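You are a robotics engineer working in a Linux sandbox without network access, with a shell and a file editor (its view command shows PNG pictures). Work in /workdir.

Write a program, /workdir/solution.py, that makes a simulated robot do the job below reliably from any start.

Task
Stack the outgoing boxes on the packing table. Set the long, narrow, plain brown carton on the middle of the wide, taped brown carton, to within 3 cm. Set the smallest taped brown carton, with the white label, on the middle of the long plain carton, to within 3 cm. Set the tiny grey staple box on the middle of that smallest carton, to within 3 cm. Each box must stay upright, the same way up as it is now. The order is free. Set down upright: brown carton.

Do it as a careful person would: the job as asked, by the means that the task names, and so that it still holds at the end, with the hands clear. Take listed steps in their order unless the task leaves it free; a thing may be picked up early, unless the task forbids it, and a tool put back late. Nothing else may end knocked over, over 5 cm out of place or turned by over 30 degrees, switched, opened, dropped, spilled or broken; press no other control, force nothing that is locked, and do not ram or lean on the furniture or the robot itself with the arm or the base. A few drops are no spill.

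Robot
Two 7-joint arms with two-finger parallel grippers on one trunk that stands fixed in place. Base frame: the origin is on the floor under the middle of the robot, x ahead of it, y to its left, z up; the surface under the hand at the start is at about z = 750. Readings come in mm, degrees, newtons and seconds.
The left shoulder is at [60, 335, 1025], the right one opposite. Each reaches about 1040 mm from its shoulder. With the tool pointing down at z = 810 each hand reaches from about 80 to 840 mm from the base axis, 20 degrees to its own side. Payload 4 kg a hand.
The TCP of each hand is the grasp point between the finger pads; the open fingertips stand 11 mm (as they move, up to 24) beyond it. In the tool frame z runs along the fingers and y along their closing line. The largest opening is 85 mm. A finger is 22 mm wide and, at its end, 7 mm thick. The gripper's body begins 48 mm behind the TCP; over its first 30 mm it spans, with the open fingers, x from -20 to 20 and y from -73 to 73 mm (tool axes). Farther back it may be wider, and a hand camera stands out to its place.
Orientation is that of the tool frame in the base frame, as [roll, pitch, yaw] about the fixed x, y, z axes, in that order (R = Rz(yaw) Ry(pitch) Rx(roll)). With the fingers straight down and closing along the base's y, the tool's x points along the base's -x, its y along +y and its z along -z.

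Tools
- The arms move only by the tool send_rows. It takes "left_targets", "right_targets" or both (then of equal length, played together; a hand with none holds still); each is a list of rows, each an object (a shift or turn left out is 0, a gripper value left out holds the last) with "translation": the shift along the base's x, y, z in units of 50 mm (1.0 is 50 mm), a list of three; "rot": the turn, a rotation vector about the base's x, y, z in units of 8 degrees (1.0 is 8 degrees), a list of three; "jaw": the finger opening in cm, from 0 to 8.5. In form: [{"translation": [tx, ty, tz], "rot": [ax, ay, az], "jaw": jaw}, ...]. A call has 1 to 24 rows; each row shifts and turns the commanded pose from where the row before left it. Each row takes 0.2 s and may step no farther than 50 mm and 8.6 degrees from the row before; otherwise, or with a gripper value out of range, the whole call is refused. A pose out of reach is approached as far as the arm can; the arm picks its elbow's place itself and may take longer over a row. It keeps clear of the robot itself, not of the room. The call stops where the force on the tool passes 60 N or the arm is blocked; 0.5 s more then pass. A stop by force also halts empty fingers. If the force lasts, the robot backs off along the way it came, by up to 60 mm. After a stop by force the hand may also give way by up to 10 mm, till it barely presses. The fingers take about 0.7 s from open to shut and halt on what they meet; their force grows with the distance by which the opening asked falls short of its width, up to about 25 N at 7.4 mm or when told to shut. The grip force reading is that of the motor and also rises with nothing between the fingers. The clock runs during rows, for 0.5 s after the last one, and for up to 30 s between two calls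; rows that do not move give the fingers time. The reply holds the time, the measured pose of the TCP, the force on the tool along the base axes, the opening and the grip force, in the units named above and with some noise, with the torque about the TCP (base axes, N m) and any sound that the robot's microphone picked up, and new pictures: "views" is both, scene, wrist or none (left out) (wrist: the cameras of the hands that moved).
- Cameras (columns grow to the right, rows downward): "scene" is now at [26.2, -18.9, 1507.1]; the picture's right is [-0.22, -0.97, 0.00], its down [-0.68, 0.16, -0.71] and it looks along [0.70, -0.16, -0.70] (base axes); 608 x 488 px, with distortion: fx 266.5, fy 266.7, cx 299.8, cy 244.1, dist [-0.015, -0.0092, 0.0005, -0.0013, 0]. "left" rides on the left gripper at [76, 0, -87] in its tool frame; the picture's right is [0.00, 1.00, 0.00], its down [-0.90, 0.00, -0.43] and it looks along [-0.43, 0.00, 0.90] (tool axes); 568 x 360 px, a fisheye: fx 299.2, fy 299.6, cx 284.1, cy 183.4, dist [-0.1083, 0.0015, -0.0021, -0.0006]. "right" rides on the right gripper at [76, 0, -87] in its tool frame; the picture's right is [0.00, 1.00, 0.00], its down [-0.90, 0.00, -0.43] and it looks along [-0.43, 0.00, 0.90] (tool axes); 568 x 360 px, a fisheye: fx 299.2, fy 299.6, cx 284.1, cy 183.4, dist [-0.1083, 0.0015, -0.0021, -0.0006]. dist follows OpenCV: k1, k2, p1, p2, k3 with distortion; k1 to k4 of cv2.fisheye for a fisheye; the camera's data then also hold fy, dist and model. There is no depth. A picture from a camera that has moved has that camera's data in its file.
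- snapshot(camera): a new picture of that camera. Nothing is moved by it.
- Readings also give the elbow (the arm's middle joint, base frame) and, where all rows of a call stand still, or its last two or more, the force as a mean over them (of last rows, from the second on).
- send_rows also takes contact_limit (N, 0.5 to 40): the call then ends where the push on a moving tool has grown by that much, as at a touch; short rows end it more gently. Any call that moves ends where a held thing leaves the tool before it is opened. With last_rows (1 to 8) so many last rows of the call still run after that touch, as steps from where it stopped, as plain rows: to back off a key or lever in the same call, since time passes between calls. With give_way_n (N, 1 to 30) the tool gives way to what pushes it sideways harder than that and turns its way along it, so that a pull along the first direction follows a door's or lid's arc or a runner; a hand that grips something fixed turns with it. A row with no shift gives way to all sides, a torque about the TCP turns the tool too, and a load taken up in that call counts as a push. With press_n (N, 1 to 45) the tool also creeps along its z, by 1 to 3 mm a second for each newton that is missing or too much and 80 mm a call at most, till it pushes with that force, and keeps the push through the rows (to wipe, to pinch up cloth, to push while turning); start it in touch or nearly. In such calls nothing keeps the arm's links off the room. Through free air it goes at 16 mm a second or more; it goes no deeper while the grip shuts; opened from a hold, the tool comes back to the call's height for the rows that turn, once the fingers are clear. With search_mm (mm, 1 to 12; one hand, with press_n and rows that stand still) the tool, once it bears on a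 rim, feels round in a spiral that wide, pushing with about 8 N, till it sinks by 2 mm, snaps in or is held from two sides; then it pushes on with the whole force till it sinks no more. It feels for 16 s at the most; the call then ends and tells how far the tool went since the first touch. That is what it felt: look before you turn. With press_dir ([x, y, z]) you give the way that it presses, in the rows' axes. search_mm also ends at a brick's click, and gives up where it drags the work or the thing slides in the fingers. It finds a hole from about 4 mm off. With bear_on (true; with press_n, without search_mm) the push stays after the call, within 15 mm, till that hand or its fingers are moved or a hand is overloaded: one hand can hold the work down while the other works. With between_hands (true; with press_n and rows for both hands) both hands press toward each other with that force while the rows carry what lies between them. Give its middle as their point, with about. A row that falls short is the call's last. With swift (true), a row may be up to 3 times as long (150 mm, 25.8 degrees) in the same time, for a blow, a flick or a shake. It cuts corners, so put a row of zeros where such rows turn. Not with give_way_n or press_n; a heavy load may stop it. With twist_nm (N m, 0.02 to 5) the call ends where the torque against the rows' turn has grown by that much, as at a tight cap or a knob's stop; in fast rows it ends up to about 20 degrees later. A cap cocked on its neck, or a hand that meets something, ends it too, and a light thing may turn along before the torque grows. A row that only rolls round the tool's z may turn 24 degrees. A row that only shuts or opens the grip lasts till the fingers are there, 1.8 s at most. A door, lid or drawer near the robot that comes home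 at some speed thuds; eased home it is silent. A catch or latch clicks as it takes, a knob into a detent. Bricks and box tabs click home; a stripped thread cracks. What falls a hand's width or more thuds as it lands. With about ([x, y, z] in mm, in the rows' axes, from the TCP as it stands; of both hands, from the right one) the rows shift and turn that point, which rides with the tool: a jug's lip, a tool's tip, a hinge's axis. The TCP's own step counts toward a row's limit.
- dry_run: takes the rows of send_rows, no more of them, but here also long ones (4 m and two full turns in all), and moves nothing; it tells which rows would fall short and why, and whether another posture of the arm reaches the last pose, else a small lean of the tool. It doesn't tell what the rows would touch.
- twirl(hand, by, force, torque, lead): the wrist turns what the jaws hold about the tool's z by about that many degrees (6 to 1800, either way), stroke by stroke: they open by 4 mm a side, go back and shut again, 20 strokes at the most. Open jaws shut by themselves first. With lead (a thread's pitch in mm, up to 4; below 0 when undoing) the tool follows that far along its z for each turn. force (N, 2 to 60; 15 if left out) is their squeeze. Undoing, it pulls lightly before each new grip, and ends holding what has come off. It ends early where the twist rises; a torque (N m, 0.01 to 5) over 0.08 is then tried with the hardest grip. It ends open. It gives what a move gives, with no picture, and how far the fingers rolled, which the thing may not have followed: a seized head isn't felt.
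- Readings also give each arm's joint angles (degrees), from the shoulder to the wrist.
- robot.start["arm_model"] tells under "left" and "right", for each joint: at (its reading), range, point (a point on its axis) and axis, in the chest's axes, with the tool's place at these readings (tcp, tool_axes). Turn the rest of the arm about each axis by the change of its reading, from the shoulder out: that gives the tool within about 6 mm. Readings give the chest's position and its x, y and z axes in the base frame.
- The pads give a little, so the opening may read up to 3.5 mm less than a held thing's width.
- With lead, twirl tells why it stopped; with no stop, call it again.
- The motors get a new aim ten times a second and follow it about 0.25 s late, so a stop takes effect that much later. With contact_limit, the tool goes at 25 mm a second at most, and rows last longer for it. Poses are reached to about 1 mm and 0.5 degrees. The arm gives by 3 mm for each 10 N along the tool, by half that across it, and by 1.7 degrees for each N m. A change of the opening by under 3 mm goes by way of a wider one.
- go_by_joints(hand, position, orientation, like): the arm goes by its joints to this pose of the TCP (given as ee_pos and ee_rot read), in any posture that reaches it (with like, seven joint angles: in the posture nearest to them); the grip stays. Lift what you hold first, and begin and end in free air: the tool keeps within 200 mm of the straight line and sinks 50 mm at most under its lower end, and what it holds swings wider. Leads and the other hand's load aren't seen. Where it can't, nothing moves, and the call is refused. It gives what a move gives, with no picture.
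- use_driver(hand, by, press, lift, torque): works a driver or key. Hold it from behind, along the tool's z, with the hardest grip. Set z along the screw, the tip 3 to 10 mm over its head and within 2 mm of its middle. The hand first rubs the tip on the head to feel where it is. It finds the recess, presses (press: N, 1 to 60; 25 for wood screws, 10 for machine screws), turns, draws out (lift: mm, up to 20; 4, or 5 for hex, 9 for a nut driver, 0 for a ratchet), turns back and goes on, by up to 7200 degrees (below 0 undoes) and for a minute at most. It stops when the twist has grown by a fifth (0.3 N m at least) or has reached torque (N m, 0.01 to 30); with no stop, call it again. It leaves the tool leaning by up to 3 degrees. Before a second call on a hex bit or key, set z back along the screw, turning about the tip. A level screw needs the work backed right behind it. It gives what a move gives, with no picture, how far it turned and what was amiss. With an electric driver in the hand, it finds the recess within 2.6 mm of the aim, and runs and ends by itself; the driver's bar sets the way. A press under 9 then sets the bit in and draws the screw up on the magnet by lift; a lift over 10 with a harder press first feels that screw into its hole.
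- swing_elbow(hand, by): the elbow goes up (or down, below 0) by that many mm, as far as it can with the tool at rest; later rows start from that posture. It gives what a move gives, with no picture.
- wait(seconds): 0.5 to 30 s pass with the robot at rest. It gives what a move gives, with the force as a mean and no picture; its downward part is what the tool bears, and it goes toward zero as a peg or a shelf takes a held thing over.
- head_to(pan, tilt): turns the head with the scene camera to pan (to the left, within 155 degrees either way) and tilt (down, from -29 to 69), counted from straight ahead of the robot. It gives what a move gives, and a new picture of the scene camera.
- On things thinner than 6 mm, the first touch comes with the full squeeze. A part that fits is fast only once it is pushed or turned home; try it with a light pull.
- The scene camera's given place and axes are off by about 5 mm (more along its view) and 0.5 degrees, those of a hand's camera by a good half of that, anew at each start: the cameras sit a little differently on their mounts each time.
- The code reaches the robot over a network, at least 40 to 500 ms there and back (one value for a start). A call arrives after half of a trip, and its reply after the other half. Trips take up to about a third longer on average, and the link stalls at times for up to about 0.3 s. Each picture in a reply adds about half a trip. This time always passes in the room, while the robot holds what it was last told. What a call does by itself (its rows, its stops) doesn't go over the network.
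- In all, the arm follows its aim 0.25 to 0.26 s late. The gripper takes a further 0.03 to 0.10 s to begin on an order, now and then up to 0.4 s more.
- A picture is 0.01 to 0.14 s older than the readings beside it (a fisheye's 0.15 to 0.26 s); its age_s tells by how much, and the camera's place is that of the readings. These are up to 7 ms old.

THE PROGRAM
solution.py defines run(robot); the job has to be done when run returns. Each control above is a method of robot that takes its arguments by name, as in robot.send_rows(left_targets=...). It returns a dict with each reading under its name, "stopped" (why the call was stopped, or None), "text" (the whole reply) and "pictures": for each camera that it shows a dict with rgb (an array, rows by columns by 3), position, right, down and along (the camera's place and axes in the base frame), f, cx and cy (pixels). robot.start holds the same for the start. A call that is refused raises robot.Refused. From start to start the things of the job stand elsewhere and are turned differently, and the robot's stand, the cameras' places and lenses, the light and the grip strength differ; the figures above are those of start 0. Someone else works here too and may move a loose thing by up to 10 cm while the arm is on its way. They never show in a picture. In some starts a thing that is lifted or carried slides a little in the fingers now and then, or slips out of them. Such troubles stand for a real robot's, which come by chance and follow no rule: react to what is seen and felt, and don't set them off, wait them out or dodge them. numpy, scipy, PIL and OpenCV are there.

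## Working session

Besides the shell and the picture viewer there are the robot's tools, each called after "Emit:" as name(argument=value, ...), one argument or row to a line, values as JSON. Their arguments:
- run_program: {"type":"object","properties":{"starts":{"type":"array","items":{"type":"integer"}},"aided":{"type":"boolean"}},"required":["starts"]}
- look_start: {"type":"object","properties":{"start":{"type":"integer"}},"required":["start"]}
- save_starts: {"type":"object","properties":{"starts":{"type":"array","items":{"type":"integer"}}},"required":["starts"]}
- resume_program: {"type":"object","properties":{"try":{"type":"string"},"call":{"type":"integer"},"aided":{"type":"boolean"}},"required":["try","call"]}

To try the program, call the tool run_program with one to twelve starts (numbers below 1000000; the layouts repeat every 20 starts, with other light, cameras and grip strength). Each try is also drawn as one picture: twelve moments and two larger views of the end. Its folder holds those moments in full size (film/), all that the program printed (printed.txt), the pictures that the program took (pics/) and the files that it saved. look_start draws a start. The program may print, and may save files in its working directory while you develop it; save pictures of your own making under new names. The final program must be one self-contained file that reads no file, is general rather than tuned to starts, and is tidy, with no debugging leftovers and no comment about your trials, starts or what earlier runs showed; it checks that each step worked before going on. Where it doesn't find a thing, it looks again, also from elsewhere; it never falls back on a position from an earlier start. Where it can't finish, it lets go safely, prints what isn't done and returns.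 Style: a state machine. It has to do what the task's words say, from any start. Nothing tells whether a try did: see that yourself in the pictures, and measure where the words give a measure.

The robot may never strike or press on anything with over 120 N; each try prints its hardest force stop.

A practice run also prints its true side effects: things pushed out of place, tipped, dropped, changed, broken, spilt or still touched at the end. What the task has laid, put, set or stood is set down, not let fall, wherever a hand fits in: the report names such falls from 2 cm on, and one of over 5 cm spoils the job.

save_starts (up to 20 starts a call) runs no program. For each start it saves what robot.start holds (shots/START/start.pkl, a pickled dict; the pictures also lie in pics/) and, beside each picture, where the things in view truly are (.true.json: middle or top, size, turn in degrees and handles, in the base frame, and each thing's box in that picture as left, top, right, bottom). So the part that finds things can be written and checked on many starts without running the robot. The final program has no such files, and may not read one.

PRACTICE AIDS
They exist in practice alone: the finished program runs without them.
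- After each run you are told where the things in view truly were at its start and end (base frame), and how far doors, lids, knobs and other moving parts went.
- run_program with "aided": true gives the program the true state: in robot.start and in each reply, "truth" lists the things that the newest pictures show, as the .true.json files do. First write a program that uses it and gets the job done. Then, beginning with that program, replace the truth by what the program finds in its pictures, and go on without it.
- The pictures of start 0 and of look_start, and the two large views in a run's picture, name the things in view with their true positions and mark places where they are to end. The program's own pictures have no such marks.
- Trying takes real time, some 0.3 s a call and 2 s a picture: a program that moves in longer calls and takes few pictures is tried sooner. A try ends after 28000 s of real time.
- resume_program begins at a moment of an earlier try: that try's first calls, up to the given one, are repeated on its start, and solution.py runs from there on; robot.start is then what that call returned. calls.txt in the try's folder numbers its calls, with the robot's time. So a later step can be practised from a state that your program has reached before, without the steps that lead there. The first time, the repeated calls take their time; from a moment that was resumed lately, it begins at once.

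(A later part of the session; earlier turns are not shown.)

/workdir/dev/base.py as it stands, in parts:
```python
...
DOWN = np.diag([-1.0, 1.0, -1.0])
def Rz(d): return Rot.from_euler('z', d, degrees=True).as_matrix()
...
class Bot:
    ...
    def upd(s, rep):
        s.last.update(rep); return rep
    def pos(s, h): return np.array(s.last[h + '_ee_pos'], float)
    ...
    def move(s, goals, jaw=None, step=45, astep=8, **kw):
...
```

Emit:
run_program(
  starts=[0],
  aided=true,
)

```text
start 0: the program ran to its end; ended at 11 s after 6 calls; force stops 0; side effects: none; picture: runs/002_start0/film.png
truly, at the start (base frame, mm): open carton middle [441.0, 166.0, 807.0], turned -90.0 degrees; labelled carton middle [581.0, -61.0, 797.0], turned 99.0 degrees; labelled carton middle [445.0, -218.0, 780.0], turned -90.0 degrees; staple box middle [814.0, -188.0, 759.0], turned 177.0 degrees; marker pen middle [660.0, -350.0, 759.0], turned -70.0 degrees
truly, at the end (base frame, mm): open carton middle [441.0, 166.0, 807.0], turned -90.0 degrees; labelled carton middle [581.0, -61.0, 797.0], turned 99.0 degrees; labelled carton middle [445.0, -218.0, 780.0], turned -90.0 degrees; staple box middle [814.0, -188.0, 759.0], turned 177.0 degrees; marker pen middle [660.0, -350.0, 759.0], turned -70.0 degrees; front teal parcel middle [807.0, 249.0, 784.0]
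]
leftend t 9.1 stop None
    left [468.5, 417.9, 980.6] [179.6, -0.1, 70.2] F [1.4, 0.0, 0.7] T [0.05, -0.02, 0.0] op 85.0 0.1 q [6.9, 18.9, 25.9, 97.8, -9.1, 65.0, -48.6] el [199.1, 319.2, 1420.7]
    right [458.4, -292.3, 1099.2] [179.9, 0.1, 179.9] F [-0.1, -0.4, 0.2] T [0.0, 0.0, 0.02] op 85.2 0.0 q [-43.0, 32.3, -84.0, 81.6, 32.1, 93.8, 142.5] el [212.0, -489.3, 1384.6]
{'stopped': None, 'text': 'left hand would fall short: row 1, 2 (row 1: joint 4 at its end (1 is at the shoulder); short by 226.0 mm and 0.0 degrees; no clear posture reaches the last pose from here)', 'left hand would fall short': 'row 1, 2 (row 1: joint 4 at its end (1 is at the shoulder); short by 226.0 mm and 0.0 degrees; no clear posture reaches the last pose from here)', 'truth': [{'name': 'open carton', 'centre': [441.0, 166.0, 807.0], 'size': [205.0, 100.0, 114.0], 'yaw': -90.0, 'tilt': 0, 'foot_top_z': [750.0, 864.0]}, {'name': 'labelled carton', 'centre': [581.0, -61.0, 797.0], 'size': [190.0, 130.0, 95.0], 'yaw': 99.0, 'tilt': 0, 'foot_top_z': [750.0, 845.0]}, {'name': 'labelled carton', 'centre': [445.0, -218.0, 780.0], 'size': [120.0, 70.0, 60.0], 'yaw': -90.0, 'tilt': 0, 'foot_top_z': [750.0, 810.0]}, {'name': 'staple box', 'centre': [814.0, -188.0, 759.0], 'size': [40.0, 30.0, 18.0], 'yaw': 177.0, 'tilt': 0, 'foot_top_z': [750.0, 768.0]}, {'name': 'marker pen', 'centre': [660.0, -350.0, 759.0], 'size': [135.0, 20.0, 18.0], 'yaw': -70.0, 'tilt': 0, 'foot_top_z': [750.0, 768.0]}, {'name': 'front teal parcel', 'centre': [807.0, 249.0, 784.0], 'corners': [[970.0, 125.0, 782.0], [949.0, 406.0, 788.0], [607.0, 375.0, 752.0], [663.0, 75.0, 758.0]], 'top_z': 851.0}], 'pictures': {}}
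time_s: 10.9
left_ee_pos: [468.8, 418.0, 980.4]
left_ee_rot: [180.0, -0.2, 70.1]
left_contact_force: [-0.2, -0.5, 0.3]
left_wrist_torque: [-0.01, 0.05, -0.01]
left_opening: 85.0
left_grasp_force: 0.2
left_joint angles: [7.0, 19.1, 25.9, 97.5, -8.9, 65.3, -48.8]
left_elbow: [202.2, 320.0, 1421.1]
right_ee_pos: [458.4, -292.2, 1099.2]
right_ee_rot: [179.9, 0.1, 179.9]
right_contact_force: [0.9, 0.7, -0.6]
right_wrist_torque: [0.0, 0.01, -0.03]
right_opening: 85.2
right_grasp_force: 0.1
right_joint angles: [-43.0, 32.2, -84.0, 81.6, 32.1, 93.8, 142.5]
right_elbow: [212.0, -489.3, 1384.6]
chest position: [-0.2, -0.2, 1024.7]
chest axes: [[1.0, 0.0, 0.0], [0.0, 1.0, 0.0], [0.0, 0.0, 1.0]]
head pan, tilt: [-0.1, 44.9] dict_keys(['scene'])
dict_keys(['stopped', 'text', 'taken', 'truth', 'pictures']) taken
```

```bash
cd /workdir; ls -R runs/002_start0; cat runs/002_start0/calls.txt; head -c 3000 runs/002_start0/printed.txt; python3 - <<'E'
import cv2,numpy as np,glob
fs=sorted(glob.glob('runs/002_start0/pics/*left.png'))
print(fs)
ims=[cv2.imread(f) for f in fs]
cv2.imwrite('pics/w.png',np.vstack([np.hstack(ims[:2]),np.hstack(ims[2:4])]))
E
```

```text
runs/002_start0:
calls.txt
film
film.png
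pics
printed.txt
solution.py

runs/002_start0/film:
00_0s.png
01_0s.png
02_6s.png
03_6s.png
04_6s.png
05_9s.png
06_9s.png
07_11s.png
08_11s.png
09_11s.png
10_11s.png
11_11s.png

runs/002_start0/pics:
000_left.json
000_left.png
000_right.json
000_right.png
000_scene.json
000_scene.png
001_left.json
001_left.png
002_left.json
002_left.png
002_scene.json
002_scene.png
003_left.json
003_left.png
003_scene.json
003_scene.png
005_scene.json
005_scene.png
006_right.json
006_right.png
1 3.1 s send_rows
2 6.3 s send_rows
3 9.1 s send_rows
4 9.6 s dry_run
5 10.9 s head_to
6 11.3 s snapshot
['Refused', 'start']
start t 0.0 stop None
    left [437.9, 140.5, 1070.1] [-180.0, 0.0, 180.0] F [-0.4, 0.1, 0.1] T [0.02, 0.01, 0.0] op 85.0 0.0 q [1.5, 18.9, -35.3, 82.9, 10.9, 81.7, 143.1] el [192.0, 334.6, 1425.1]
    right [458.3, -292.3, 1099.2] [179.9, 0.1, 179.9] F [0.1, 0.6, -0.5] T [-0.02, 0.04, 0.01] op 85.2 0.1 q [-43.0, 32.3, -84.0, 81.6, 32.1, 93.8, 142.5] el [212.0, -489.3, 1384.6]
time_s: 3.1
left_ee_pos: [561.7, 299.2, 1049.8]
left_ee_rot: [179.8, -0.1, -89.9]
left_contact_force: [0.8, 0.2, 0.2]
left_wrist_torque: [0.03, -0.01, -0.01]
left_opening: 85.0
left_grasp_force: 0.0
left_joint angles: [-3.7, 27.8, -12.0, 69.8, 5.5, 83.1, 82.2]
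left_elbow: [256.3, 347.8, 1397.8]
right_ee_pos: [458.4, -292.3, 1099.2]
right_ee_rot: [-180.0, 0.1, 179.9]
right_contact_force: [-0.2, 0.1, 0.0]
right_wrist_torque: [-0.03, 0.01, 0.02]
right_opening: 85.2
right_grasp_force: 0.1
right_joint angles: [-43.0, 32.2, -84.0, 81.6, 32.1, 93.8, 142.5]
right_elbow: [212.0, -489.3, 1384.6]
left joints allow a turn about the tool's z of: [130.0, -310.0]
chest position: [-0.2, -0.2, 1024.7]
chest axes: [[1.0, 0.0, 0.0], [0.0, 1.0, 0.0], [0.0, 0.0, 1.0]]
head pan, tilt: [-12.9, 44.5]
far t 6.3 stop None
    left [639.1, 200.1, 1000.4] [-179.7, 0.3, -0.1] F [-0.1, -0.9, -0.2] T [0.02, -0.01, 0.0] op 85.0 0.0 q [15.8, 42.0, 7.4, 53.1, -4.7, 85.5, -9.7] el [333.4, 258.5, 1337.1]
    right [458.3, -292.4, 1099.2] [-180.0, 0.1, 179.9] F [-0.1, -0.7, 0.7] T [0.01, -0.01, 0.0] op 85.2 0.1 q [-43.0, 32.2, -84.0, 81.6, 32.1, 93.8, 142.5] el [212.0, -489.3, 1384.6]
leftend t 9.1 stop None
    left [468.5, 417.9, 980.6] [179.6, -0.1, 70.2] F [1.4, 0.0, 0.7] T [0.05, -0.02, 0.0] op 85.0 0.1 q [6.9, 18.9, 25.9, 97.8, -9.1, 65.0, -48.6] el [199.1, 319.2, 1420.7]
    right [458.4, -292.3, 1099.2] [179.9, 0.1, 179.9] F [-0.1, -0.4, 0.2] T [0.0, 0.0, 0.02] op 85.2 0.0 q [-43.0, 32.3, -84.0, 81.6, 32.1, 93.8, 142.5] el [212.0, -489.3, 1384.6]
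{'stopped': None, 'text': 'left hand would fall short: row 1, 2 (row 1: joint 4 at its end (1 is at the shoulder); short by 226.0 mm and 0.0 degrees; no clear posture reaches the last pose from here)', 'left hand would fall short': 'row 1, 2 (row 1: joint 4 at its end (1 is at the shoulder); short by 226.0 mm and 0.0 degrees; no clear posture reaches the last pose from here)', 'truth': [{'name': 'open carton', 'centre': [441.0, 166.0, 807.0], 'size': [205.0, 100.0, 114.0], 'yaw': -90.0, 'tilt': 0, 'foot_top_z': [750.0, 864.0]}, {'name': 'labelled carton', 'centre': [581.0, -61.0, 797.0], 'size': [190.0, 130.0, 95.0], 'yaw': 99.0, 'tilt': 0, 'foot_top_z': [750.0, 845.0]}, {'name': 'labelled carton', 'centre': [445.0, -218.0, 780.0], 'size': [120.0, 70.0, 60.0], 'yaw': -90.0, 'tilt': 0, 'foot_top_z': [750.0, 810.0]}, {'name': 'staple box', 'centre': [814.0, -188.0, 759.0], 'size': [40.0, 30.0, 18.0], 'yaw': 177.0, 'tilt': 0, 'foot_top_z': [750.0, 768.0]}, {'name': 'marker pen', 'centre': [660.0, -350.0, 759.0], 'size': [135.0, 20.0, 18.0], '['runs/002_start0/pics/000_left.png', 'runs/002_start0/pics/001_left.png', 'runs/002_start0/pics/002_left.png', 'runs/002_start0/pics/003_left.png']
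```

View /workdir/runs/002_start0/film.png

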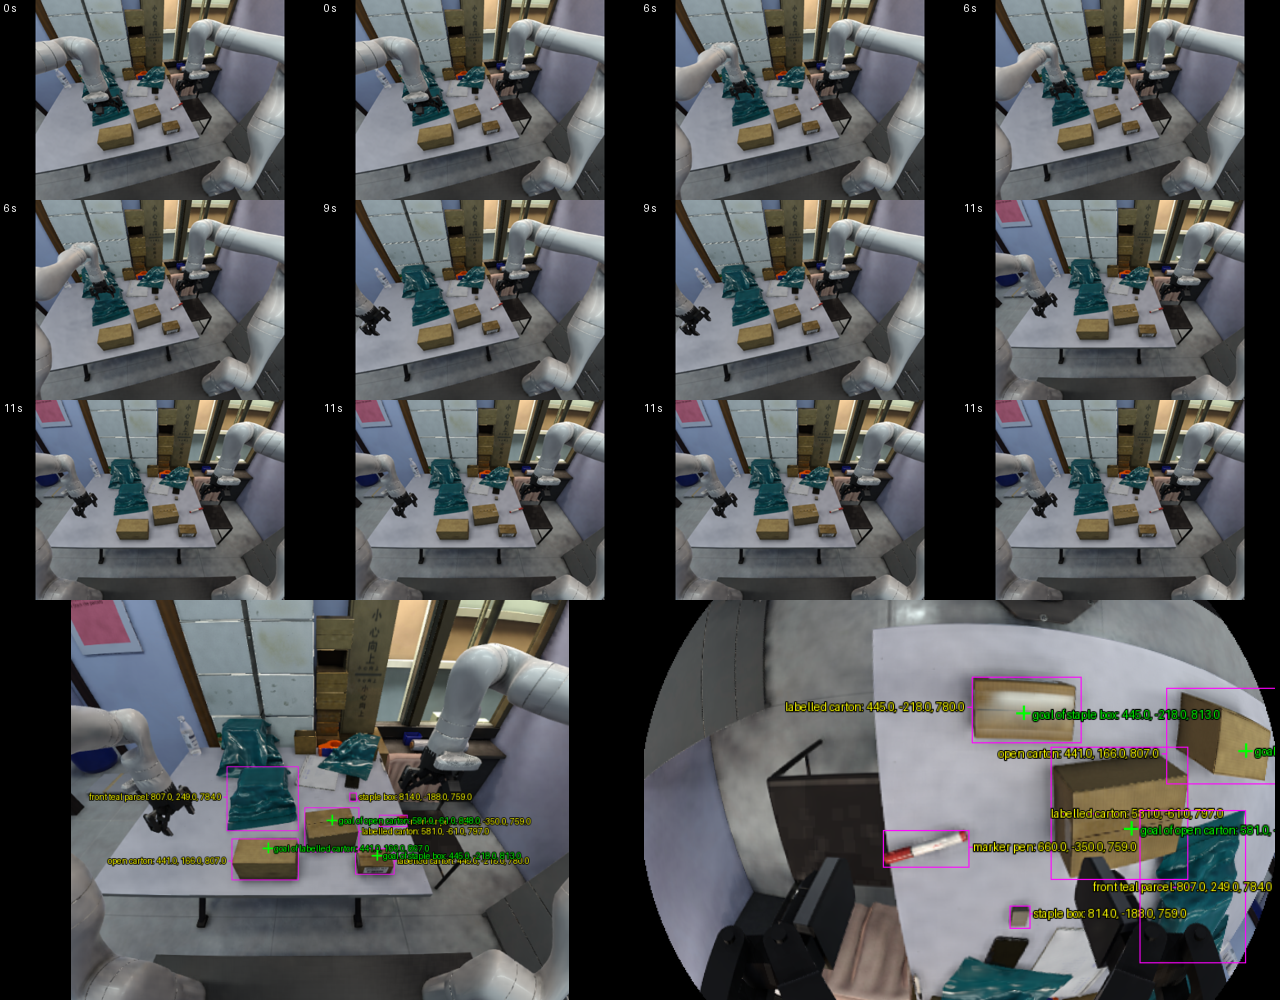

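View /workdir/pics/w.png

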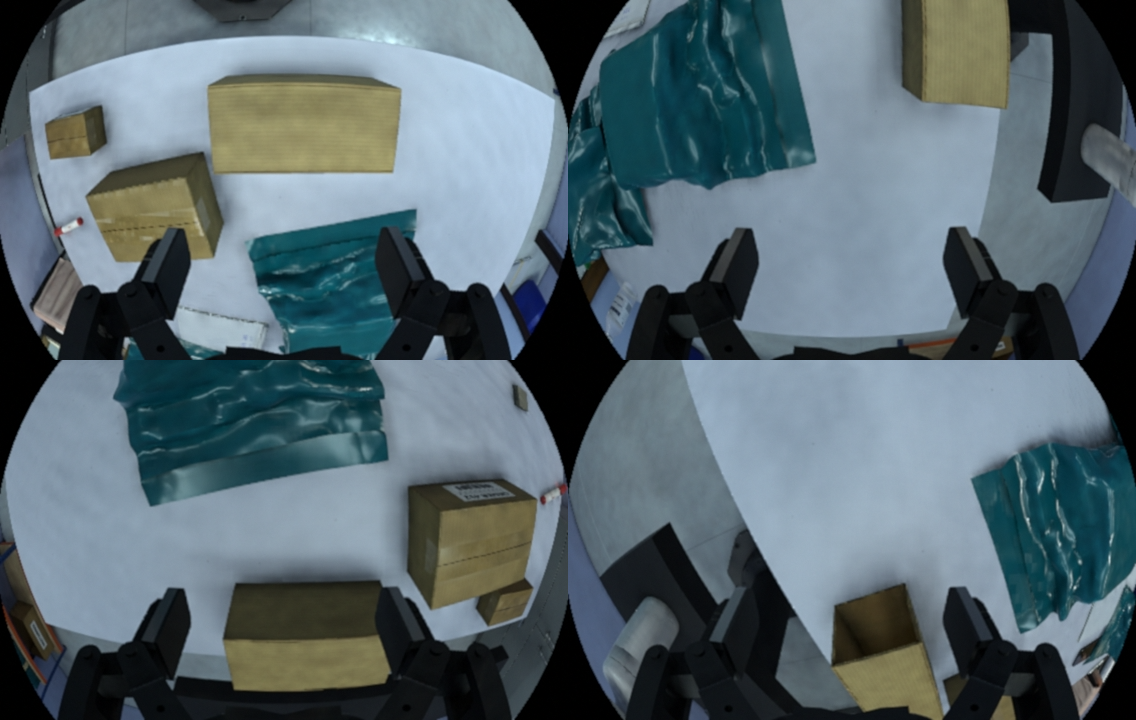

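```bash
cd /workdir; cat > dev/kin.py <<'E'
import numpy as np
from scipy.spatial.transform import Rotation as Rot

class Arm:
    def __init__(self, model, chest, axes):
        axes = np.array(axes, float)
        self.at = np.array(model['at'], float)
        self.lo, self.hi = np.array(model['range'], float).T
        self.point = np.array(model['point']) @ axes + chest
        self.axis = np.array(model['axis']) @ axes
        self.axis /= np.linalg.norm(self.axis, axis=1)[:, None]
        self.tcp = np.array(model['tcp']) @ axes + chest
        self.R = Rot.from_matrix((np.array(model['tool_axes']) @ axes).T).as_matrix()
    def fk(self, q):
        q = np.atleast_2d(q); n = len(q)
        R = np.tile(np.eye(3), (n, 1, 1)); t = np.zeros((n, 3))
        P = np.empty((n, 7, 3)); A = np.empty((n, 7, 3))
        for j in range(7):
            P[:, j] = R @ self.point[j] + t
            A[:, j] = R @ self.axis[j]
            R = R @ Rot.from_rotvec(np.radians(q[:, j:j+1] - self.at[j]) * self.axis[j]).as_matrix()
            t = P[:, j] - R @ self.point[j]
        return R @ self.tcp + t, R @ self.R, P, A
    def ik(self, q, p, R, iters=20, clamp=True):
        q = np.array(np.atleast_2d(q), float)
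        for _ in range(iters):
            pp, RR, P, A = self.fk(q)
            e = np.hstack([(p - pp) / 300, Rot.from_matrix(R @ RR.transpose(0, 2, 1)).as_rotvec()])
            J = np.concatenate([np.cross(A, pp[:, None] - P) / 300, A], axis=2).transpose(0, 2, 1)
            dq = (J.transpose(0, 2, 1) @ np.linalg.solve(J @ J.transpose(0, 2, 1) + 1e-3 * np.eye(6), e[..., None]))[..., 0]
            dq /= np.maximum(1, np.abs(dq).max(1) / 0.3)[:, None]
            q += np.degrees(dq)
            if clamp: q = np.clip(q, self.lo, self.hi)
        return q, np.linalg.norm(e, axis=1) * 300
E
cat > dev/t1.py <<'E'
import pickle,json,sys; sys.path.insert(0,'dev')
from kin import *; from base import *
np.set_printoptions(precision=0,suppress=True,linewidth=200)
d=pickle.load(open('shots/0/start.pkl','rb'))
L=Arm(d['arm_model']['left'],d['chest position'],d['chest axes'])
print(L.fk([6.9, 18.9, 25.9, 97.8, -9.1, 65.0, -48.6])[0])
q=L.at
p0,R0=L.tcp,L.R
for p1,R1 in [([560,300,1050],Rz(90)@DOWN),([640,200,1000],Rz(180)@DOWN),([470,420,980],Rz(250)@DOWN)]:
    rv=Rot.from_matrix(R1@R0.T).as_rotvec()
    for f in np.linspace(0,1,30):
        q,e=L.ik(q,p0+(np.array(p1)-p0)*f,Rot.from_rotvec(rv*f).as_matrix()@R0,3)
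    print(q,e); p0,R0=np.array(p1),R1
for (x,y) in [(441,166),(386,258),(638,416),(571,451),(572,130),(397,346)]:
  for a in (0,20,35):
    for side in (1,-1):
        z=np.array([np.sin(np.radians(a)),-np.cos(np.radians(a)),0]); yv=np.array([0,0,side*1.]); R=np.c_[np.cross(yv,z),yv,z]
        p=np.array([x,y+102-10,862.])
        q0=np.array([[-45,40,0,90,-70,90,k] for k in (-100,100)])
        q,e=L.ik(q0,p,R,60,clamp=False)
        q=(q+180)%360-180
        print(x,y,a,'cam',R[:,0].round(1)[0],q[0],e[0].round(),L.fk(q[0])[2][0,3])
E
python3 dev/t1.py
```

```text
[[468. 417. 980.]]
[[ -4.  27. -12.  70.   5.  83.  83.]] [0.]
[[16. 42.  8. 53. -6. 85. -9.]] [0.]
[[  8.  20.  27.  97. -10.  66. -47.]] [0.]
441 166 0 cam 1.0 [-48.  73. -23. 100. -45.  79.  69.] 0.0 [ 325.  632. 1147.]
441 166 0 cam -1.0 [ -34.   70.   -3.  100.  -57.   93. -100.] 0.0 [ 384.  555. 1171.]
441 166 20 cam 0.9 [-53.  72. -18. 118. -65.  71.  91.] 0.0 [ 298.  650. 1157.]
441 166 20 cam -0.9 [-41.  69.  -3. 118. -71.  85. -84.] 0.0 [ 354.  592. 1173.]
441 166 35 cam 0.8 [-52.  74. -12. 131. -82.  74. 113.] 0.0 [ 303.  653. 1140.]
441 166 35 cam -0.8 [-46.  73.  -4. 131. -83.  83. -66.] 0.0 [ 338.  621. 1147.]
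386 258 0 cam 1.0 [-61.  74. -23.  97. -33.  86.  66.] 0.0 [ 253.  684. 1146.]
386 258 0 cam -1.0 [-44.  70.   2.  98. -46. 100. -97.] 0.0 [ 341.  608. 1169.]
386 258 20 cam 0.9 [-67.  71. -16. 113. -48.  76.  82.] 0.0 [ 209.  698. 1163.]
386 258 20 cam -0.9 [-51.  69.   5. 113. -57.  92. -86.] 0.0 [ 300.  640. 1176.]
386 258 35 cam 0.8 [-71.  72. -11. 125. -61.  73.  99.] 0.0 [ 187.  708. 1158.]
386 258 35 cam -0.8 [-58.  71.   5. 125. -65.  88. -74.] 0.0 [ 268.  668. 1164.]
638 416 0 cam 1.0 [-43.  98. -12.  11. -61. 126.  25.] 40.0 [361. 618. 967.]
638 416 0 cam -1.0 [ -41.  108.   -7.  -13.  -77.  130. -173.] 36.0 [357. 599. 896.]
638 416 20 cam 0.9 [-50.  87. -17.  43. -59. 103.  38.] 0.0 [ 324.  656. 1050.]
638 416 20 cam -0.9 [ -45.   86.   -2.   43.  -73.  109. -139.] 0.0 [ 351.  632. 1057.]
638 416 35 cam 0.8 [-54.  78. -15.  68. -68.  88.  53.] 0.0 [ 294.  668. 1112.]
638 416 35 cam -0.8 [ -48.   77.   -1.   68.  -79.   96. -124.] 0.0 [ 332.  636. 1120.]
571 451 0 cam 1.0 [-47. 102. -17.   2. -58. 133.  20.] 18.0 [338. 633. 936.]
571 451 0 cam -1.0 [ -46.  108.   -5.  -13.  -78.  136. -172.] 14.0 [333. 622. 895.]
571 451 20 cam 0.9 [-58.  84. -17.  50. -53. 105.  43.] 0.0 [ 280.  686. 1068.]
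571 451 20 cam -0.9 [ -51.   83.    1.   50.  -68.  113. -132.] 0.0 [ 319.  657. 1077.]
571 451 35 cam 0.8 [-62.  77. -14.  72. -63.  91.  56.] 0.0 [ 247.  694. 1121.]
571 451 35 cam -0.8 [ -54.   76.    2.   73.  -75.  101. -120.] 0.0 [ 297.  661. 1129.]
572 130 0 cam 1.0 [-34.  77. -23.  78. -55.  85.  57.] 0.0 [ 397.  563. 1121.]
572 130 0 cam -1.0 [ -26.   74.   -7.   78.  -66.   95. -118.] 0.0 [ 423.  510. 1138.]
572 130 20 cam 0.9 [-37.  72. -19. 101. -76.  74.  78.] 0.0 [ 375.  576. 1156.]
572 130 20 cam -0.9 [ -31.   70.   -9.  101.  -81.   83. -100.] 0.0 [ 398.  535. 1168.]
572 130 35 cam 0.8 [-35.  71. -14. 116. -97.  77.  97.] 0.0 [ 384.  559. 1165.]
572 130 35 cam -0.8 [-33.  70. -12. 116. -97.  79. -83.] 0.0 [ 388.  552. 1167.]
397 346 0 cam 1.0 [-64.  77. -23.  81. -29.  99.  59.] 0.0 [ 232.  700. 1125.]
397 346 0 cam -1.0 [ -49.   73.    4.   82.  -43.  111. -104.] 0.0 [ 320.  637. 1146.]
397 346 20 cam 0.9 [-71.  72. -17.  98. -42.  87.  71.] 0.0 [ 183.  710. 1157.]
397 346 20 cam -0.9 [-56.  70.   6.  98. -53. 102. -96.] 0.0 [ 278.  660. 1168.]
397 346 35 cam 0.8 [-75.  70. -12. 110. -53.  81.  83.] 0.0 [ 155.  713. 1169.]
397 346 35 cam -0.8 [-61.  69.   7. 111. -61.  96. -87.] 0.0 [ 246.  676. 1175.]
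```

```bash
cd /workdir; cat dev/base.py dev/kin.py > solution.py; cat >> solution.py <<'E'
def things(rep):
    out = {}
    for t in rep.get('truth', []):
        if 'size' not in t: continue
        k = {205: 'long', 190: 'wide', 120: 'small', 40: 'staple'}.get(int(max(t['size'])))
        if k: out[k] = t
    return out
def run(robot):
    b = Bot(robot)
    T = things(robot.start)
    def show(tag):
        l = b.last; h = 'left'
        print(tag, l['time_s'], l['stopped'], l[h+'_ee_pos'], l[h+'_ee_rot'], 'F', l[h+'_contact_force'], 'T', l[h+'_wrist_torque'], 'op', l[h+'_opening'], l[h+'_grasp_force'], 'q', l[h+'_joint angles'])
        t = things(l)
        print('      ', {k: (v['centre'], v['yaw'], v['tilt']) for k, v in t.items() if k in ('long','wide')})
    robot.head_to(pan=60, tilt=35)
    robot.head_to(pan=10, tilt=45)
    c = np.array(T['long']['centre'])
    a = 25
    z = np.array([np.sin(np.radians(a)), -np.cos(np.radians(a)), 0]); yv = np.array([0, 0, 1.]); R = np.c_[np.cross(yv, z), yv, z]
    g = np.array([c[0], c[1] + 102.5 - 15, 862])
    b.move({'right': ([350, -330, 1150], None)})
    pre = g - 100 * z
    L = Arm(robot.start['arm_model']['left'], robot.start['chest position'], robot.start['chest axes'])
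    q, e = L.ik([-45, 60, -10, 100, -60, 80, 80], pre + [0, 0, 150], R, 50)
    print(q, e)
    r = b.upd(robot.go_by_joints(hand='left', position=(pre + [0, 0, 150]).tolist(), orientation=Rot.from_matrix(R).as_euler('xyz', degrees=True).tolist(), like=q[0].tolist())); show('joints')
    b.move({'left': (pre, R)}, jaw=45, views='both'); show('pre')
    b.move({'left': (g, R)}, contact_limit=4, views='both'); show('in')
    b.upd(robot.send_rows(left_targets=[{'jaw': 0}])); show('shut')
    b.upd(robot.wait(seconds=1)); show('wait')
    b.move({'left': (g + [0, 0, 30], R)}, step=10, views='both'); show('lift')
    b.upd(robot.wait(seconds=1)); show('wait')
    b.move({'left': (g + [0, 0, 120], R)}, step=20, views='both'); show('lift')
    w = np.array(T['wide']['centre'])
    p = g + w - c; p[2] = 862 + 120
    b.move({'left': (p, R)}, step=25, views='both'); show('over')
    b.upd(robot.wait(seconds=1)); show('wait')
    r = b.move({'left': (p - [0, 0, 35], R)}, step=3, contact_limit=2, views='both'); show('down'); print(r['text'])
    b.upd(robot.send_rows(left_targets=[{'jaw': 4}])); show('open')
    b.move({'left': (b.pos('left') - 100 * z, R)}, step=20, views='both'); show('out')
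E
```

```text
(no output)
```

Emit:
run_program(
  starts=[0],
  aided=true,
)

```text
start 0: the program ran to its end; ended at 37 s after 16 calls; force stops 0; side effects: none; picture: runs/003_start0/film.png
truly, at the start (base frame, mm): open carton middle [441.0, 166.0, 807.0], turned -90.0 degrees; labelled carton middle [581.0, -61.0, 797.0], turned 99.0 degrees; labelled carton middle [445.0, -218.0, 780.0], turned -90.0 degrees; staple box middle [814.0, -188.0, 759.0], turned 177.0 degrees; marker pen middle [660.0, -350.0, 759.0], turned -70.0 degrees
truly, at the end (base frame, mm): open carton middle [581.0, -62.0, 902.0], turned -90.0 degrees; labelled carton middle [581.0, -61.0, 797.0], turned 99.0 degrees; labelled carton middle [445.0, -218.0, 780.0], turned -90.0 degrees; staple box middle [814.0, -188.0, 759.0], turned 177.0 degrees; front teal parcel middle [807.0, 249.0, 784.0]
 20.1 q [-52.5, 52.1, -17.8, 129.8, -73.4, 76.5, 86.8]
       {'long': ([439.0, 164.0, 926.0], -90.0, 0), 'wide': ([581.0, -61.0, 797.0], 99.0, 0)}
over 28.3 None [581.1, 27.9, 983.8] [89.9, 0.1, 25.1] F [0.6, 0.2, -0.3] T [0.07, 0.02, -0.02] op 2.7 20.2 q [-19.1, 57.0, -32.0, 116.6, -112.5, 61.7, 90.7]
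       {'long': ([580.0, -61.0, 928.0], -90.0, 0), 'wide': ([581.0, -61.0, 797.0], 99.0, 0)}
wait 30.3 None [581.1, 28.4, 983.8] [89.9, 0.1, 25.1] F [-0.2, 0.4, -1.0] T [0.06, -0.04, 0.01] op 2.7 20.6 q [-19.1, 57.0, -32.0, 116.6, -112.5, 61.7, 90.7]
       {'long': ([580.0, -60.0, 928.0], -90.0, 0), 'wide': ([581.0, -61.0, 797.0], 99.0, 0)}
down 33.3 stopped in row 11 (left hand): the force on the tool changed by as much as was asked; the commanded pose now lies on the row's line, as far along as the tool got [581.5, 26.4, 957.5] [89.9, 0.1, 25.1] F [0.0, 0.0, 0.2] T [0.08, 0.0, -0.02] op 2.7 19.8 q [-18.0, 60.7, -30.5, 115.8, -112.3, 63.1, 93.5]
       {'long': ([581.0, -62.0, 902.0], -90.0, 0), 'wide': ([581.0, -61.0, 797.0], 99.0, 0)}
time_s: 33.3
left_ee_pos: [581.5, 26.4, 957.5]
left_ee_rot: [89.9, 0.1, 25.1]
left_contact_force: [0.0, 0.0, 0.2]
left_wrist_torque: [0.08, 0.0, -0.02]
left_opening: 2.7
left_grasp_force: 19.8
left_joint angles: [-18.0, 60.7, -30.5, 115.8, -112.3, 63.1, 93.5]
left_elbow: [403.1, 451.6, 1235.4]
right_ee_pos: [350.1, -330.5, 1150.9]
right_ee_rot: [179.9, 0.1, 179.9]
right_contact_force: [0.2, 0.0, -0.3]
right_wrist_torque: [0.02, -0.02, -0.02]
right_opening: 85.2
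right_grasp_force: 0.1
right_joint angles: [-75.5, 24.9, -109.5, 89.0, 23.7, 98.9, 148.0]
right_elbow: [90.5, -499.5, 1410.5]
left joints allow a turn about the tool's z of: [90.0, -360.0]
chest position: [-0.2, -0.2, 1024.7]
chest axes: [[1.0, 0.0, 0.0], [0.0, 1.0, 0.0], [0.0, 0.0, 1.0]]
head pan, tilt: [10.1, 45.0]
stopped in row 11 (left hand): the force on the tool changed by as much as was asked; the commanded pose now lies on the row's line, as far along as the tool got
open 34.9 None [581.5, 26.4, 957.5] [89.9, 0.1, 25.1] F [-0.3, 0.6, -0.6] T [0.02, 0.03, 0.02] op 40.3 0.0 q [-18.0, 60.7, -30.5, 115.8, -112.3, 63.1, 93.6]
       {'long': ([581.0, -62.0, 902.0], -90.0, 0), 'wide': ([581.0, -61.0, 797.0], 99.0, 0)}
out 36.7 None [539.1, 116.9, 956.2] [90.0, 0.0, 24.9] F [0.6, -0.2, 0.2] T [0.01, 0.02, -0.08] op 40.3 0.1 q [-29.5, 58.6, -25.3, 122.6, -99.4, 68.7, 92.1]
       {'long': ([581.0, -62.0, 902.0], -90.0, 0), 'wide': ([581.0, -61.0, 797.0], 99.0, 0)}
```

```bash
cd /workdir; cat $(ls -d runs/* | tail -1)/printed.txt | cut -c1-260
```

```text
[[-60.97350736  45.92698916  -8.23396341 123.18672967 -59.27306306
   90.58797177  77.3920561 ]] [3.41375112e-13]
joints 10.0 None [398.8, 344.5, 1012.4] [89.9, -0.2, 24.9] F [0.0, -0.6, -0.1] T [0.01, 0.01, -0.01] op 85.0 0.0 q [-60.8, 46.0, -8.1, 123.1, -59.2, 90.8, 77.6]
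       {'long': ([441.0, 166.0, 807.0], -90.0, 0), 'wide': ([581.0, -61.0, 797.0], 99.0, 0)}
pre 11.6 None [399.2, 343.6, 863.0] [89.7, 0.2, 24.8] F [0.4, 0.5, 0.0] T [0.02, -0.01, -0.02] op 45.3 0.0 q [-59.8, 69.7, -6.4, 116.6, -57.7, 81.9, 91.7]
       {'long': ([441.0, 166.0, 807.0], -90.0, 0), 'wide': ([581.0, -61.0, 797.0], 99.0, 0)}
in 16.5 None [441.3, 254.2, 861.2] [90.5, 0.2, 25.3] F [-0.8, -0.3, -0.6] T [0.0, -0.03, 0.01] op 45.3 0.0 q [-50.8, 71.6, -14.0, 123.3, -72.1, 72.3, 99.0]
       {'long': ([441.0, 166.0, 807.0], -90.0, 0), 'wide': ([581.0, -61.0, 797.0], 99.0, 0)}
shut 18.2 None [441.5, 254.4, 862.6] [90.2, 0.0, 25.3] F [-0.2, -0.5, 3.2] T [-0.12, -0.11, -0.02] op 2.7 19.9 q [-50.9, 71.7, -14.1, 123.2, -72.1, 72.5, 99.2]
       {'long': ([441.0, 166.0, 807.0], -90.0, 0), 'wide': ([581.0, -61.0, 797.0], 99.0, 0)}
wait 19.9 None [441.5, 254.4, 862.5] [90.2, 0.0, 25.3] F [0.1, 0.5, 2.3] T [-0.1, -0.08, 0.01] op 2.7 20.0 q [-50.9, 71.7, -14.1, 123.2, -72.0, 72.5, 99.2]
       {'long': ([441.0, 166.0, 807.0], -90.0, 0), 'wide': ([581.0, -61.0, 797.0], 99.0, 0)}
lift 21.3 None [440.0, 253.3, 889.3] [90.4, 0.1, 24.8] F [0.8, 0.4, -0.8] T [0.05, 0.03, -0.01] op 2.7 20.3 q [-51.0, 67.2, -14.7, 125.2, -72.0, 73.0, 96.5]
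       {'long': ([439.0, 165.0, 833.0], -90.0, 0), 'wide': ([581.0, -61.0, 797.0], 99.0, 0)}
wait 23.3 None [439.9, 253.3, 890.1] [90.3, 0.1, 24.8] F [0.2, 0.0, -0.6] T [0.05, 0.0, 0.03] op 2.7 20.3 q [-51.1, 67.2, -14.8, 125.2, -72.0, 73.0, 96.5]
       {'long': ([439.0, 165.0, 834.0], -90.0, 0), 'wide': ([581.0, -61.0, 797.0], 99.0, 0)}
lift 25.0 None [440.0, 252.2, 981.5] [89.9, -0.2, 25.1] F [-0.5, 0.5, -0.4] T [0.07, -0.04, 0.0] op 2.7 20.1 q [-52.5, 52.1, -17.8, 129.8, -73.4, 76.5, 86.8]
       {'long': ([439.0, 164.0, 926.0], -90.0, 0), 'wide': ([581.0, -61.0, 797.0], 99.0, 0)}
over 28.3 None [581.1, 27.9, 983.8] [89.9, 0.1, 25.1] F [0.6, 0.2, -0.3] T [0.07, 0.02, -0.02] op 2.7 20.2 q [-19.1, 57.0, -32.0, 116.6, -112.5, 61.7, 90.7]
       {'long': ([580.0, -61.0, 928.0], -90.0, 0), 'wide': ([581.0, -61.0, 797.0], 99.0, 0)}
wait 30.3 None [581.1, 28.4, 983.8] [89.9, 0.1, 25.1] F [-0.2, 0.4, -1.0] T [0.06, -0.04, 0.01] op 2.7 20.6 q [-19.1, 57.0, -32.0, 116.6, -112.5, 61.7, 90.7]
       {'long': ([580.0, -60.0, 928.0], -90.0, 0), 'wide': ([581.0, -61.0, 797.0], 99.0, 0)}
down 33.3 stopped in row 11 (left hand): the force on the tool changed by as much as was asked; the commanded pose now lies on the row's line, as far along as the tool got [581.5, 26.4, 957.5] [89.9, 0.1, 25.1] F [0.0, 0.0, 0.2] T [0.08, 0.0, -0.02] op 2.7 19.
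       {'long': ([581.0, -62.0, 902.0], -90.0, 0), 'wide': ([581.0, -61.0, 797.0], 99.0, 0)}
time_s: 33.3
left_ee_pos: [581.5, 26.4, 957.5]
left_ee_rot: [89.9, 0.1, 25.1]
left_contact_force: [0.0, 0.0, 0.2]
left_wrist_torque: [0.08, 0.0, -0.02]
left_opening: 2.7
left_grasp_force: 19.8
left_joint angles: [-18.0, 60.7, -30.5, 115.8, -112.3, 63.1, 93.5]
left_elbow: [403.1, 451.6, 1235.4]
right_ee_pos: [350.1, -330.5, 1150.9]
right_ee_rot: [179.9, 0.1, 179.9]
right_contact_force: [0.2, 0.0, -0.3]
right_wrist_torque: [0.02, -0.02, -0.02]
right_opening: 85.2
right_grasp_force: 0.1
right_joint angles: [-75.5, 24.9, -109.5, 89.0, 23.7, 98.9, 148.0]
right_elbow: [90.5, -499.5, 1410.5]
left joints allow a turn about the tool's z of: [90.0, -360.0]
chest position: [-0.2, -0.2, 1024.7]
chest axes: [[1.0, 0.0, 0.0], [0.0, 1.0, 0.0], [0.0, 0.0, 1.0]]
head pan, tilt: [10.1, 45.0]
stopped in row 11 (left hand): the force on the tool changed by as much as was asked; the commanded pose now lies on the row's line, as far along as the tool got
open 34.9 None [581.5, 26.4, 957.5] [89.9, 0.1, 25.1] F [-0.3, 0.6, -0.6] T [0.02, 0.03, 0.02] op 40.3 0.0 q [-18.0, 60.7, -30.5, 115.8, -112.3, 63.1, 93.6]
       {'long': ([581.0, -62.0, 902.0], -90.0, 0), 'wide': ([581.0, -61.0, 797.0], 99.0, 0)}
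out 36.7 None [539.1, 116.9, 956.2] [90.0, 0.0, 24.9] F [0.6, -0.2, 0.2] T [0.01, 0.02, -0.08] op 40.3 0.1 q [-29.5, 58.6, -25.3, 122.6, -99.4, 68.7, 92.1]
       {'long': ([581.0, -62.0, 902.0], -90.0, 0), 'wide': ([581.0, -61.0, 797.0], 99.0, 0)}
```

```bash
cd /workdir; cat > dev/mont.py <<'E'
import cv2,numpy as np,glob,sys
def mont(fs,cols,out,scale=1.0):
    ims=[]
    for f in fs:
        im=cv2.imread(f) if isinstance(f,str) else f.copy()
        if isinstance(f,str): cv2.putText(im,f.split('/')[-1],(3,14),0,0.5,(0,255,255),1)
        ims.append(im)
    h=max(i.shape[0] for i in ims); w=max(i.shape[1] for i in ims)
    ims=[cv2.copyMakeBorder(i,0,h-i.shape[0],0,w-i.shape[1],0) for i in ims]
    while len(ims)%cols: ims.append(np.zeros_like(ims[0]))
    m=np.vstack([np.hstack(ims[i:i+cols]) for i in range(0,len(ims),cols)])
    if scale!=1: m=cv2.resize(m,None,fx=scale,fy=scale,interpolation=cv2.INTER_AREA)
    cv2.imwrite(out,m)
if __name__=='__main__':
    mont(sys.argv[3:],int(sys.argv[1]),'/workdir/pics/w.png',float(sys.argv[2]))
E
ls runs/003_start0/pics/*.png | xargs -n1 basename | tr '\n' ' '; P=runs/003_start0/pics; python3 dev/mont.py 3 0.9 $P/001_scene.png $P/005_scene.png $P/012_scene.png $P/005_left.png $P/006_left.png $P/012_left.png
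```

```text
000_left.png 000_right.png 000_scene.png 001_scene.png 002_scene.png 006_left.png 006_scene.png 007_left.png 007_scene.png 010_left.png 010_scene.png 012_left.png 012_scene.png 013_left.png 013_scene.png 015_left.png 015_scene.png 017_left.png 017_scene.png [ WARN:0@0.085] global loadsave.cpp:275 findDecoder imread_('runs/003_start0/pics/005_scene.png'): can't open/read file: check file path/integrity
[ WARN:0@0.108] global loadsave.cpp:275 findDecoder imread_('runs/003_start0/pics/005_left.png'): can't open/read file: check file path/integrity
Traceback (most recent call last):
  File "/workdir/dev/mont.py", line 15, in <module>
    mont(sys.argv[3:],int(sys.argv[1]),'/workdir/pics/w.png',float(sys.argv[2]))
    ~~~~^^^^^^^^^^^^^^^^^^^^^^^^^^^^^^^^^^^^^^^^^^^^^^^^^^^^^^^^^^^^^^^^^^^^^^^^
  File "/workdir/dev/mont.py", line 8, in mont
    h=max(i.shape[0] for i in ims); w=max(i.shape[1] for i in ims)
  File "/workdir/dev/mont.py", line 8, in <genexpr>
    h=max(i.shape[0] for i in ims); w=max(i.shape[1] for i in ims)
          ^^^^^^^
AttributeError: 'NoneType' object has no attribute 'shape'
```

View /workdir/pics/w.png

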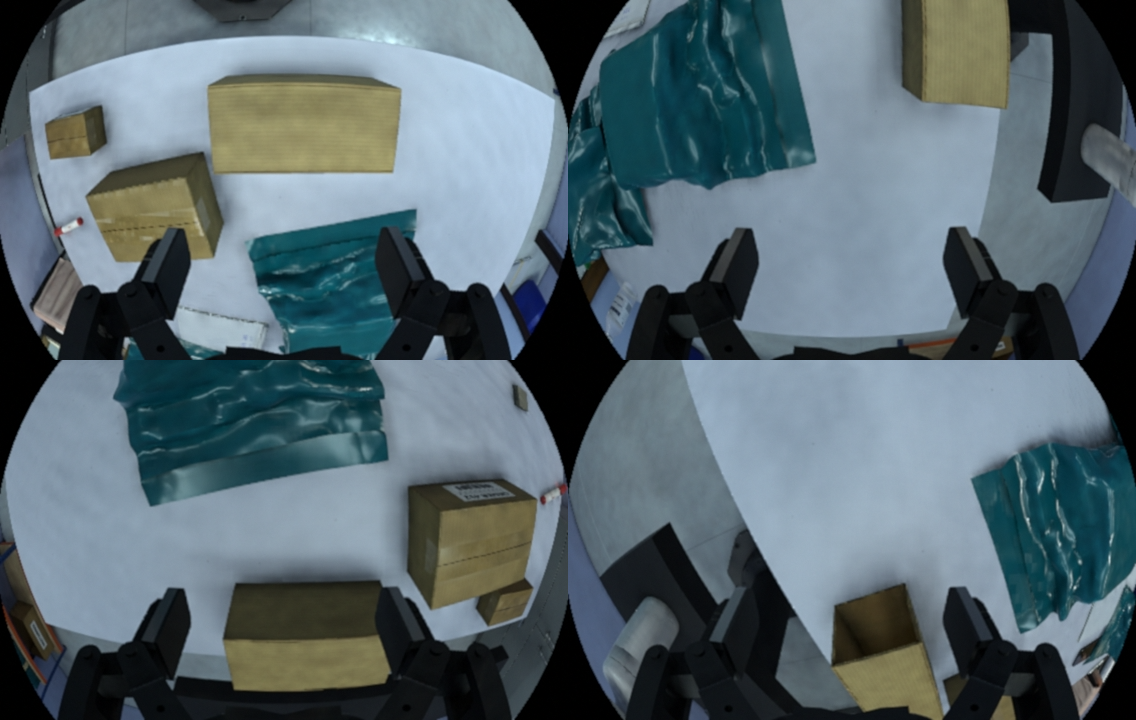

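```bash
cd /workdir; P=runs/003_start0/pics; python3 dev/mont.py 3 0.9 $P/001_scene.png $P/006_scene.png $P/013_scene.png $P/006_left.png $P/007_left.png $P/013_left.png
```

```text
(no output)
```

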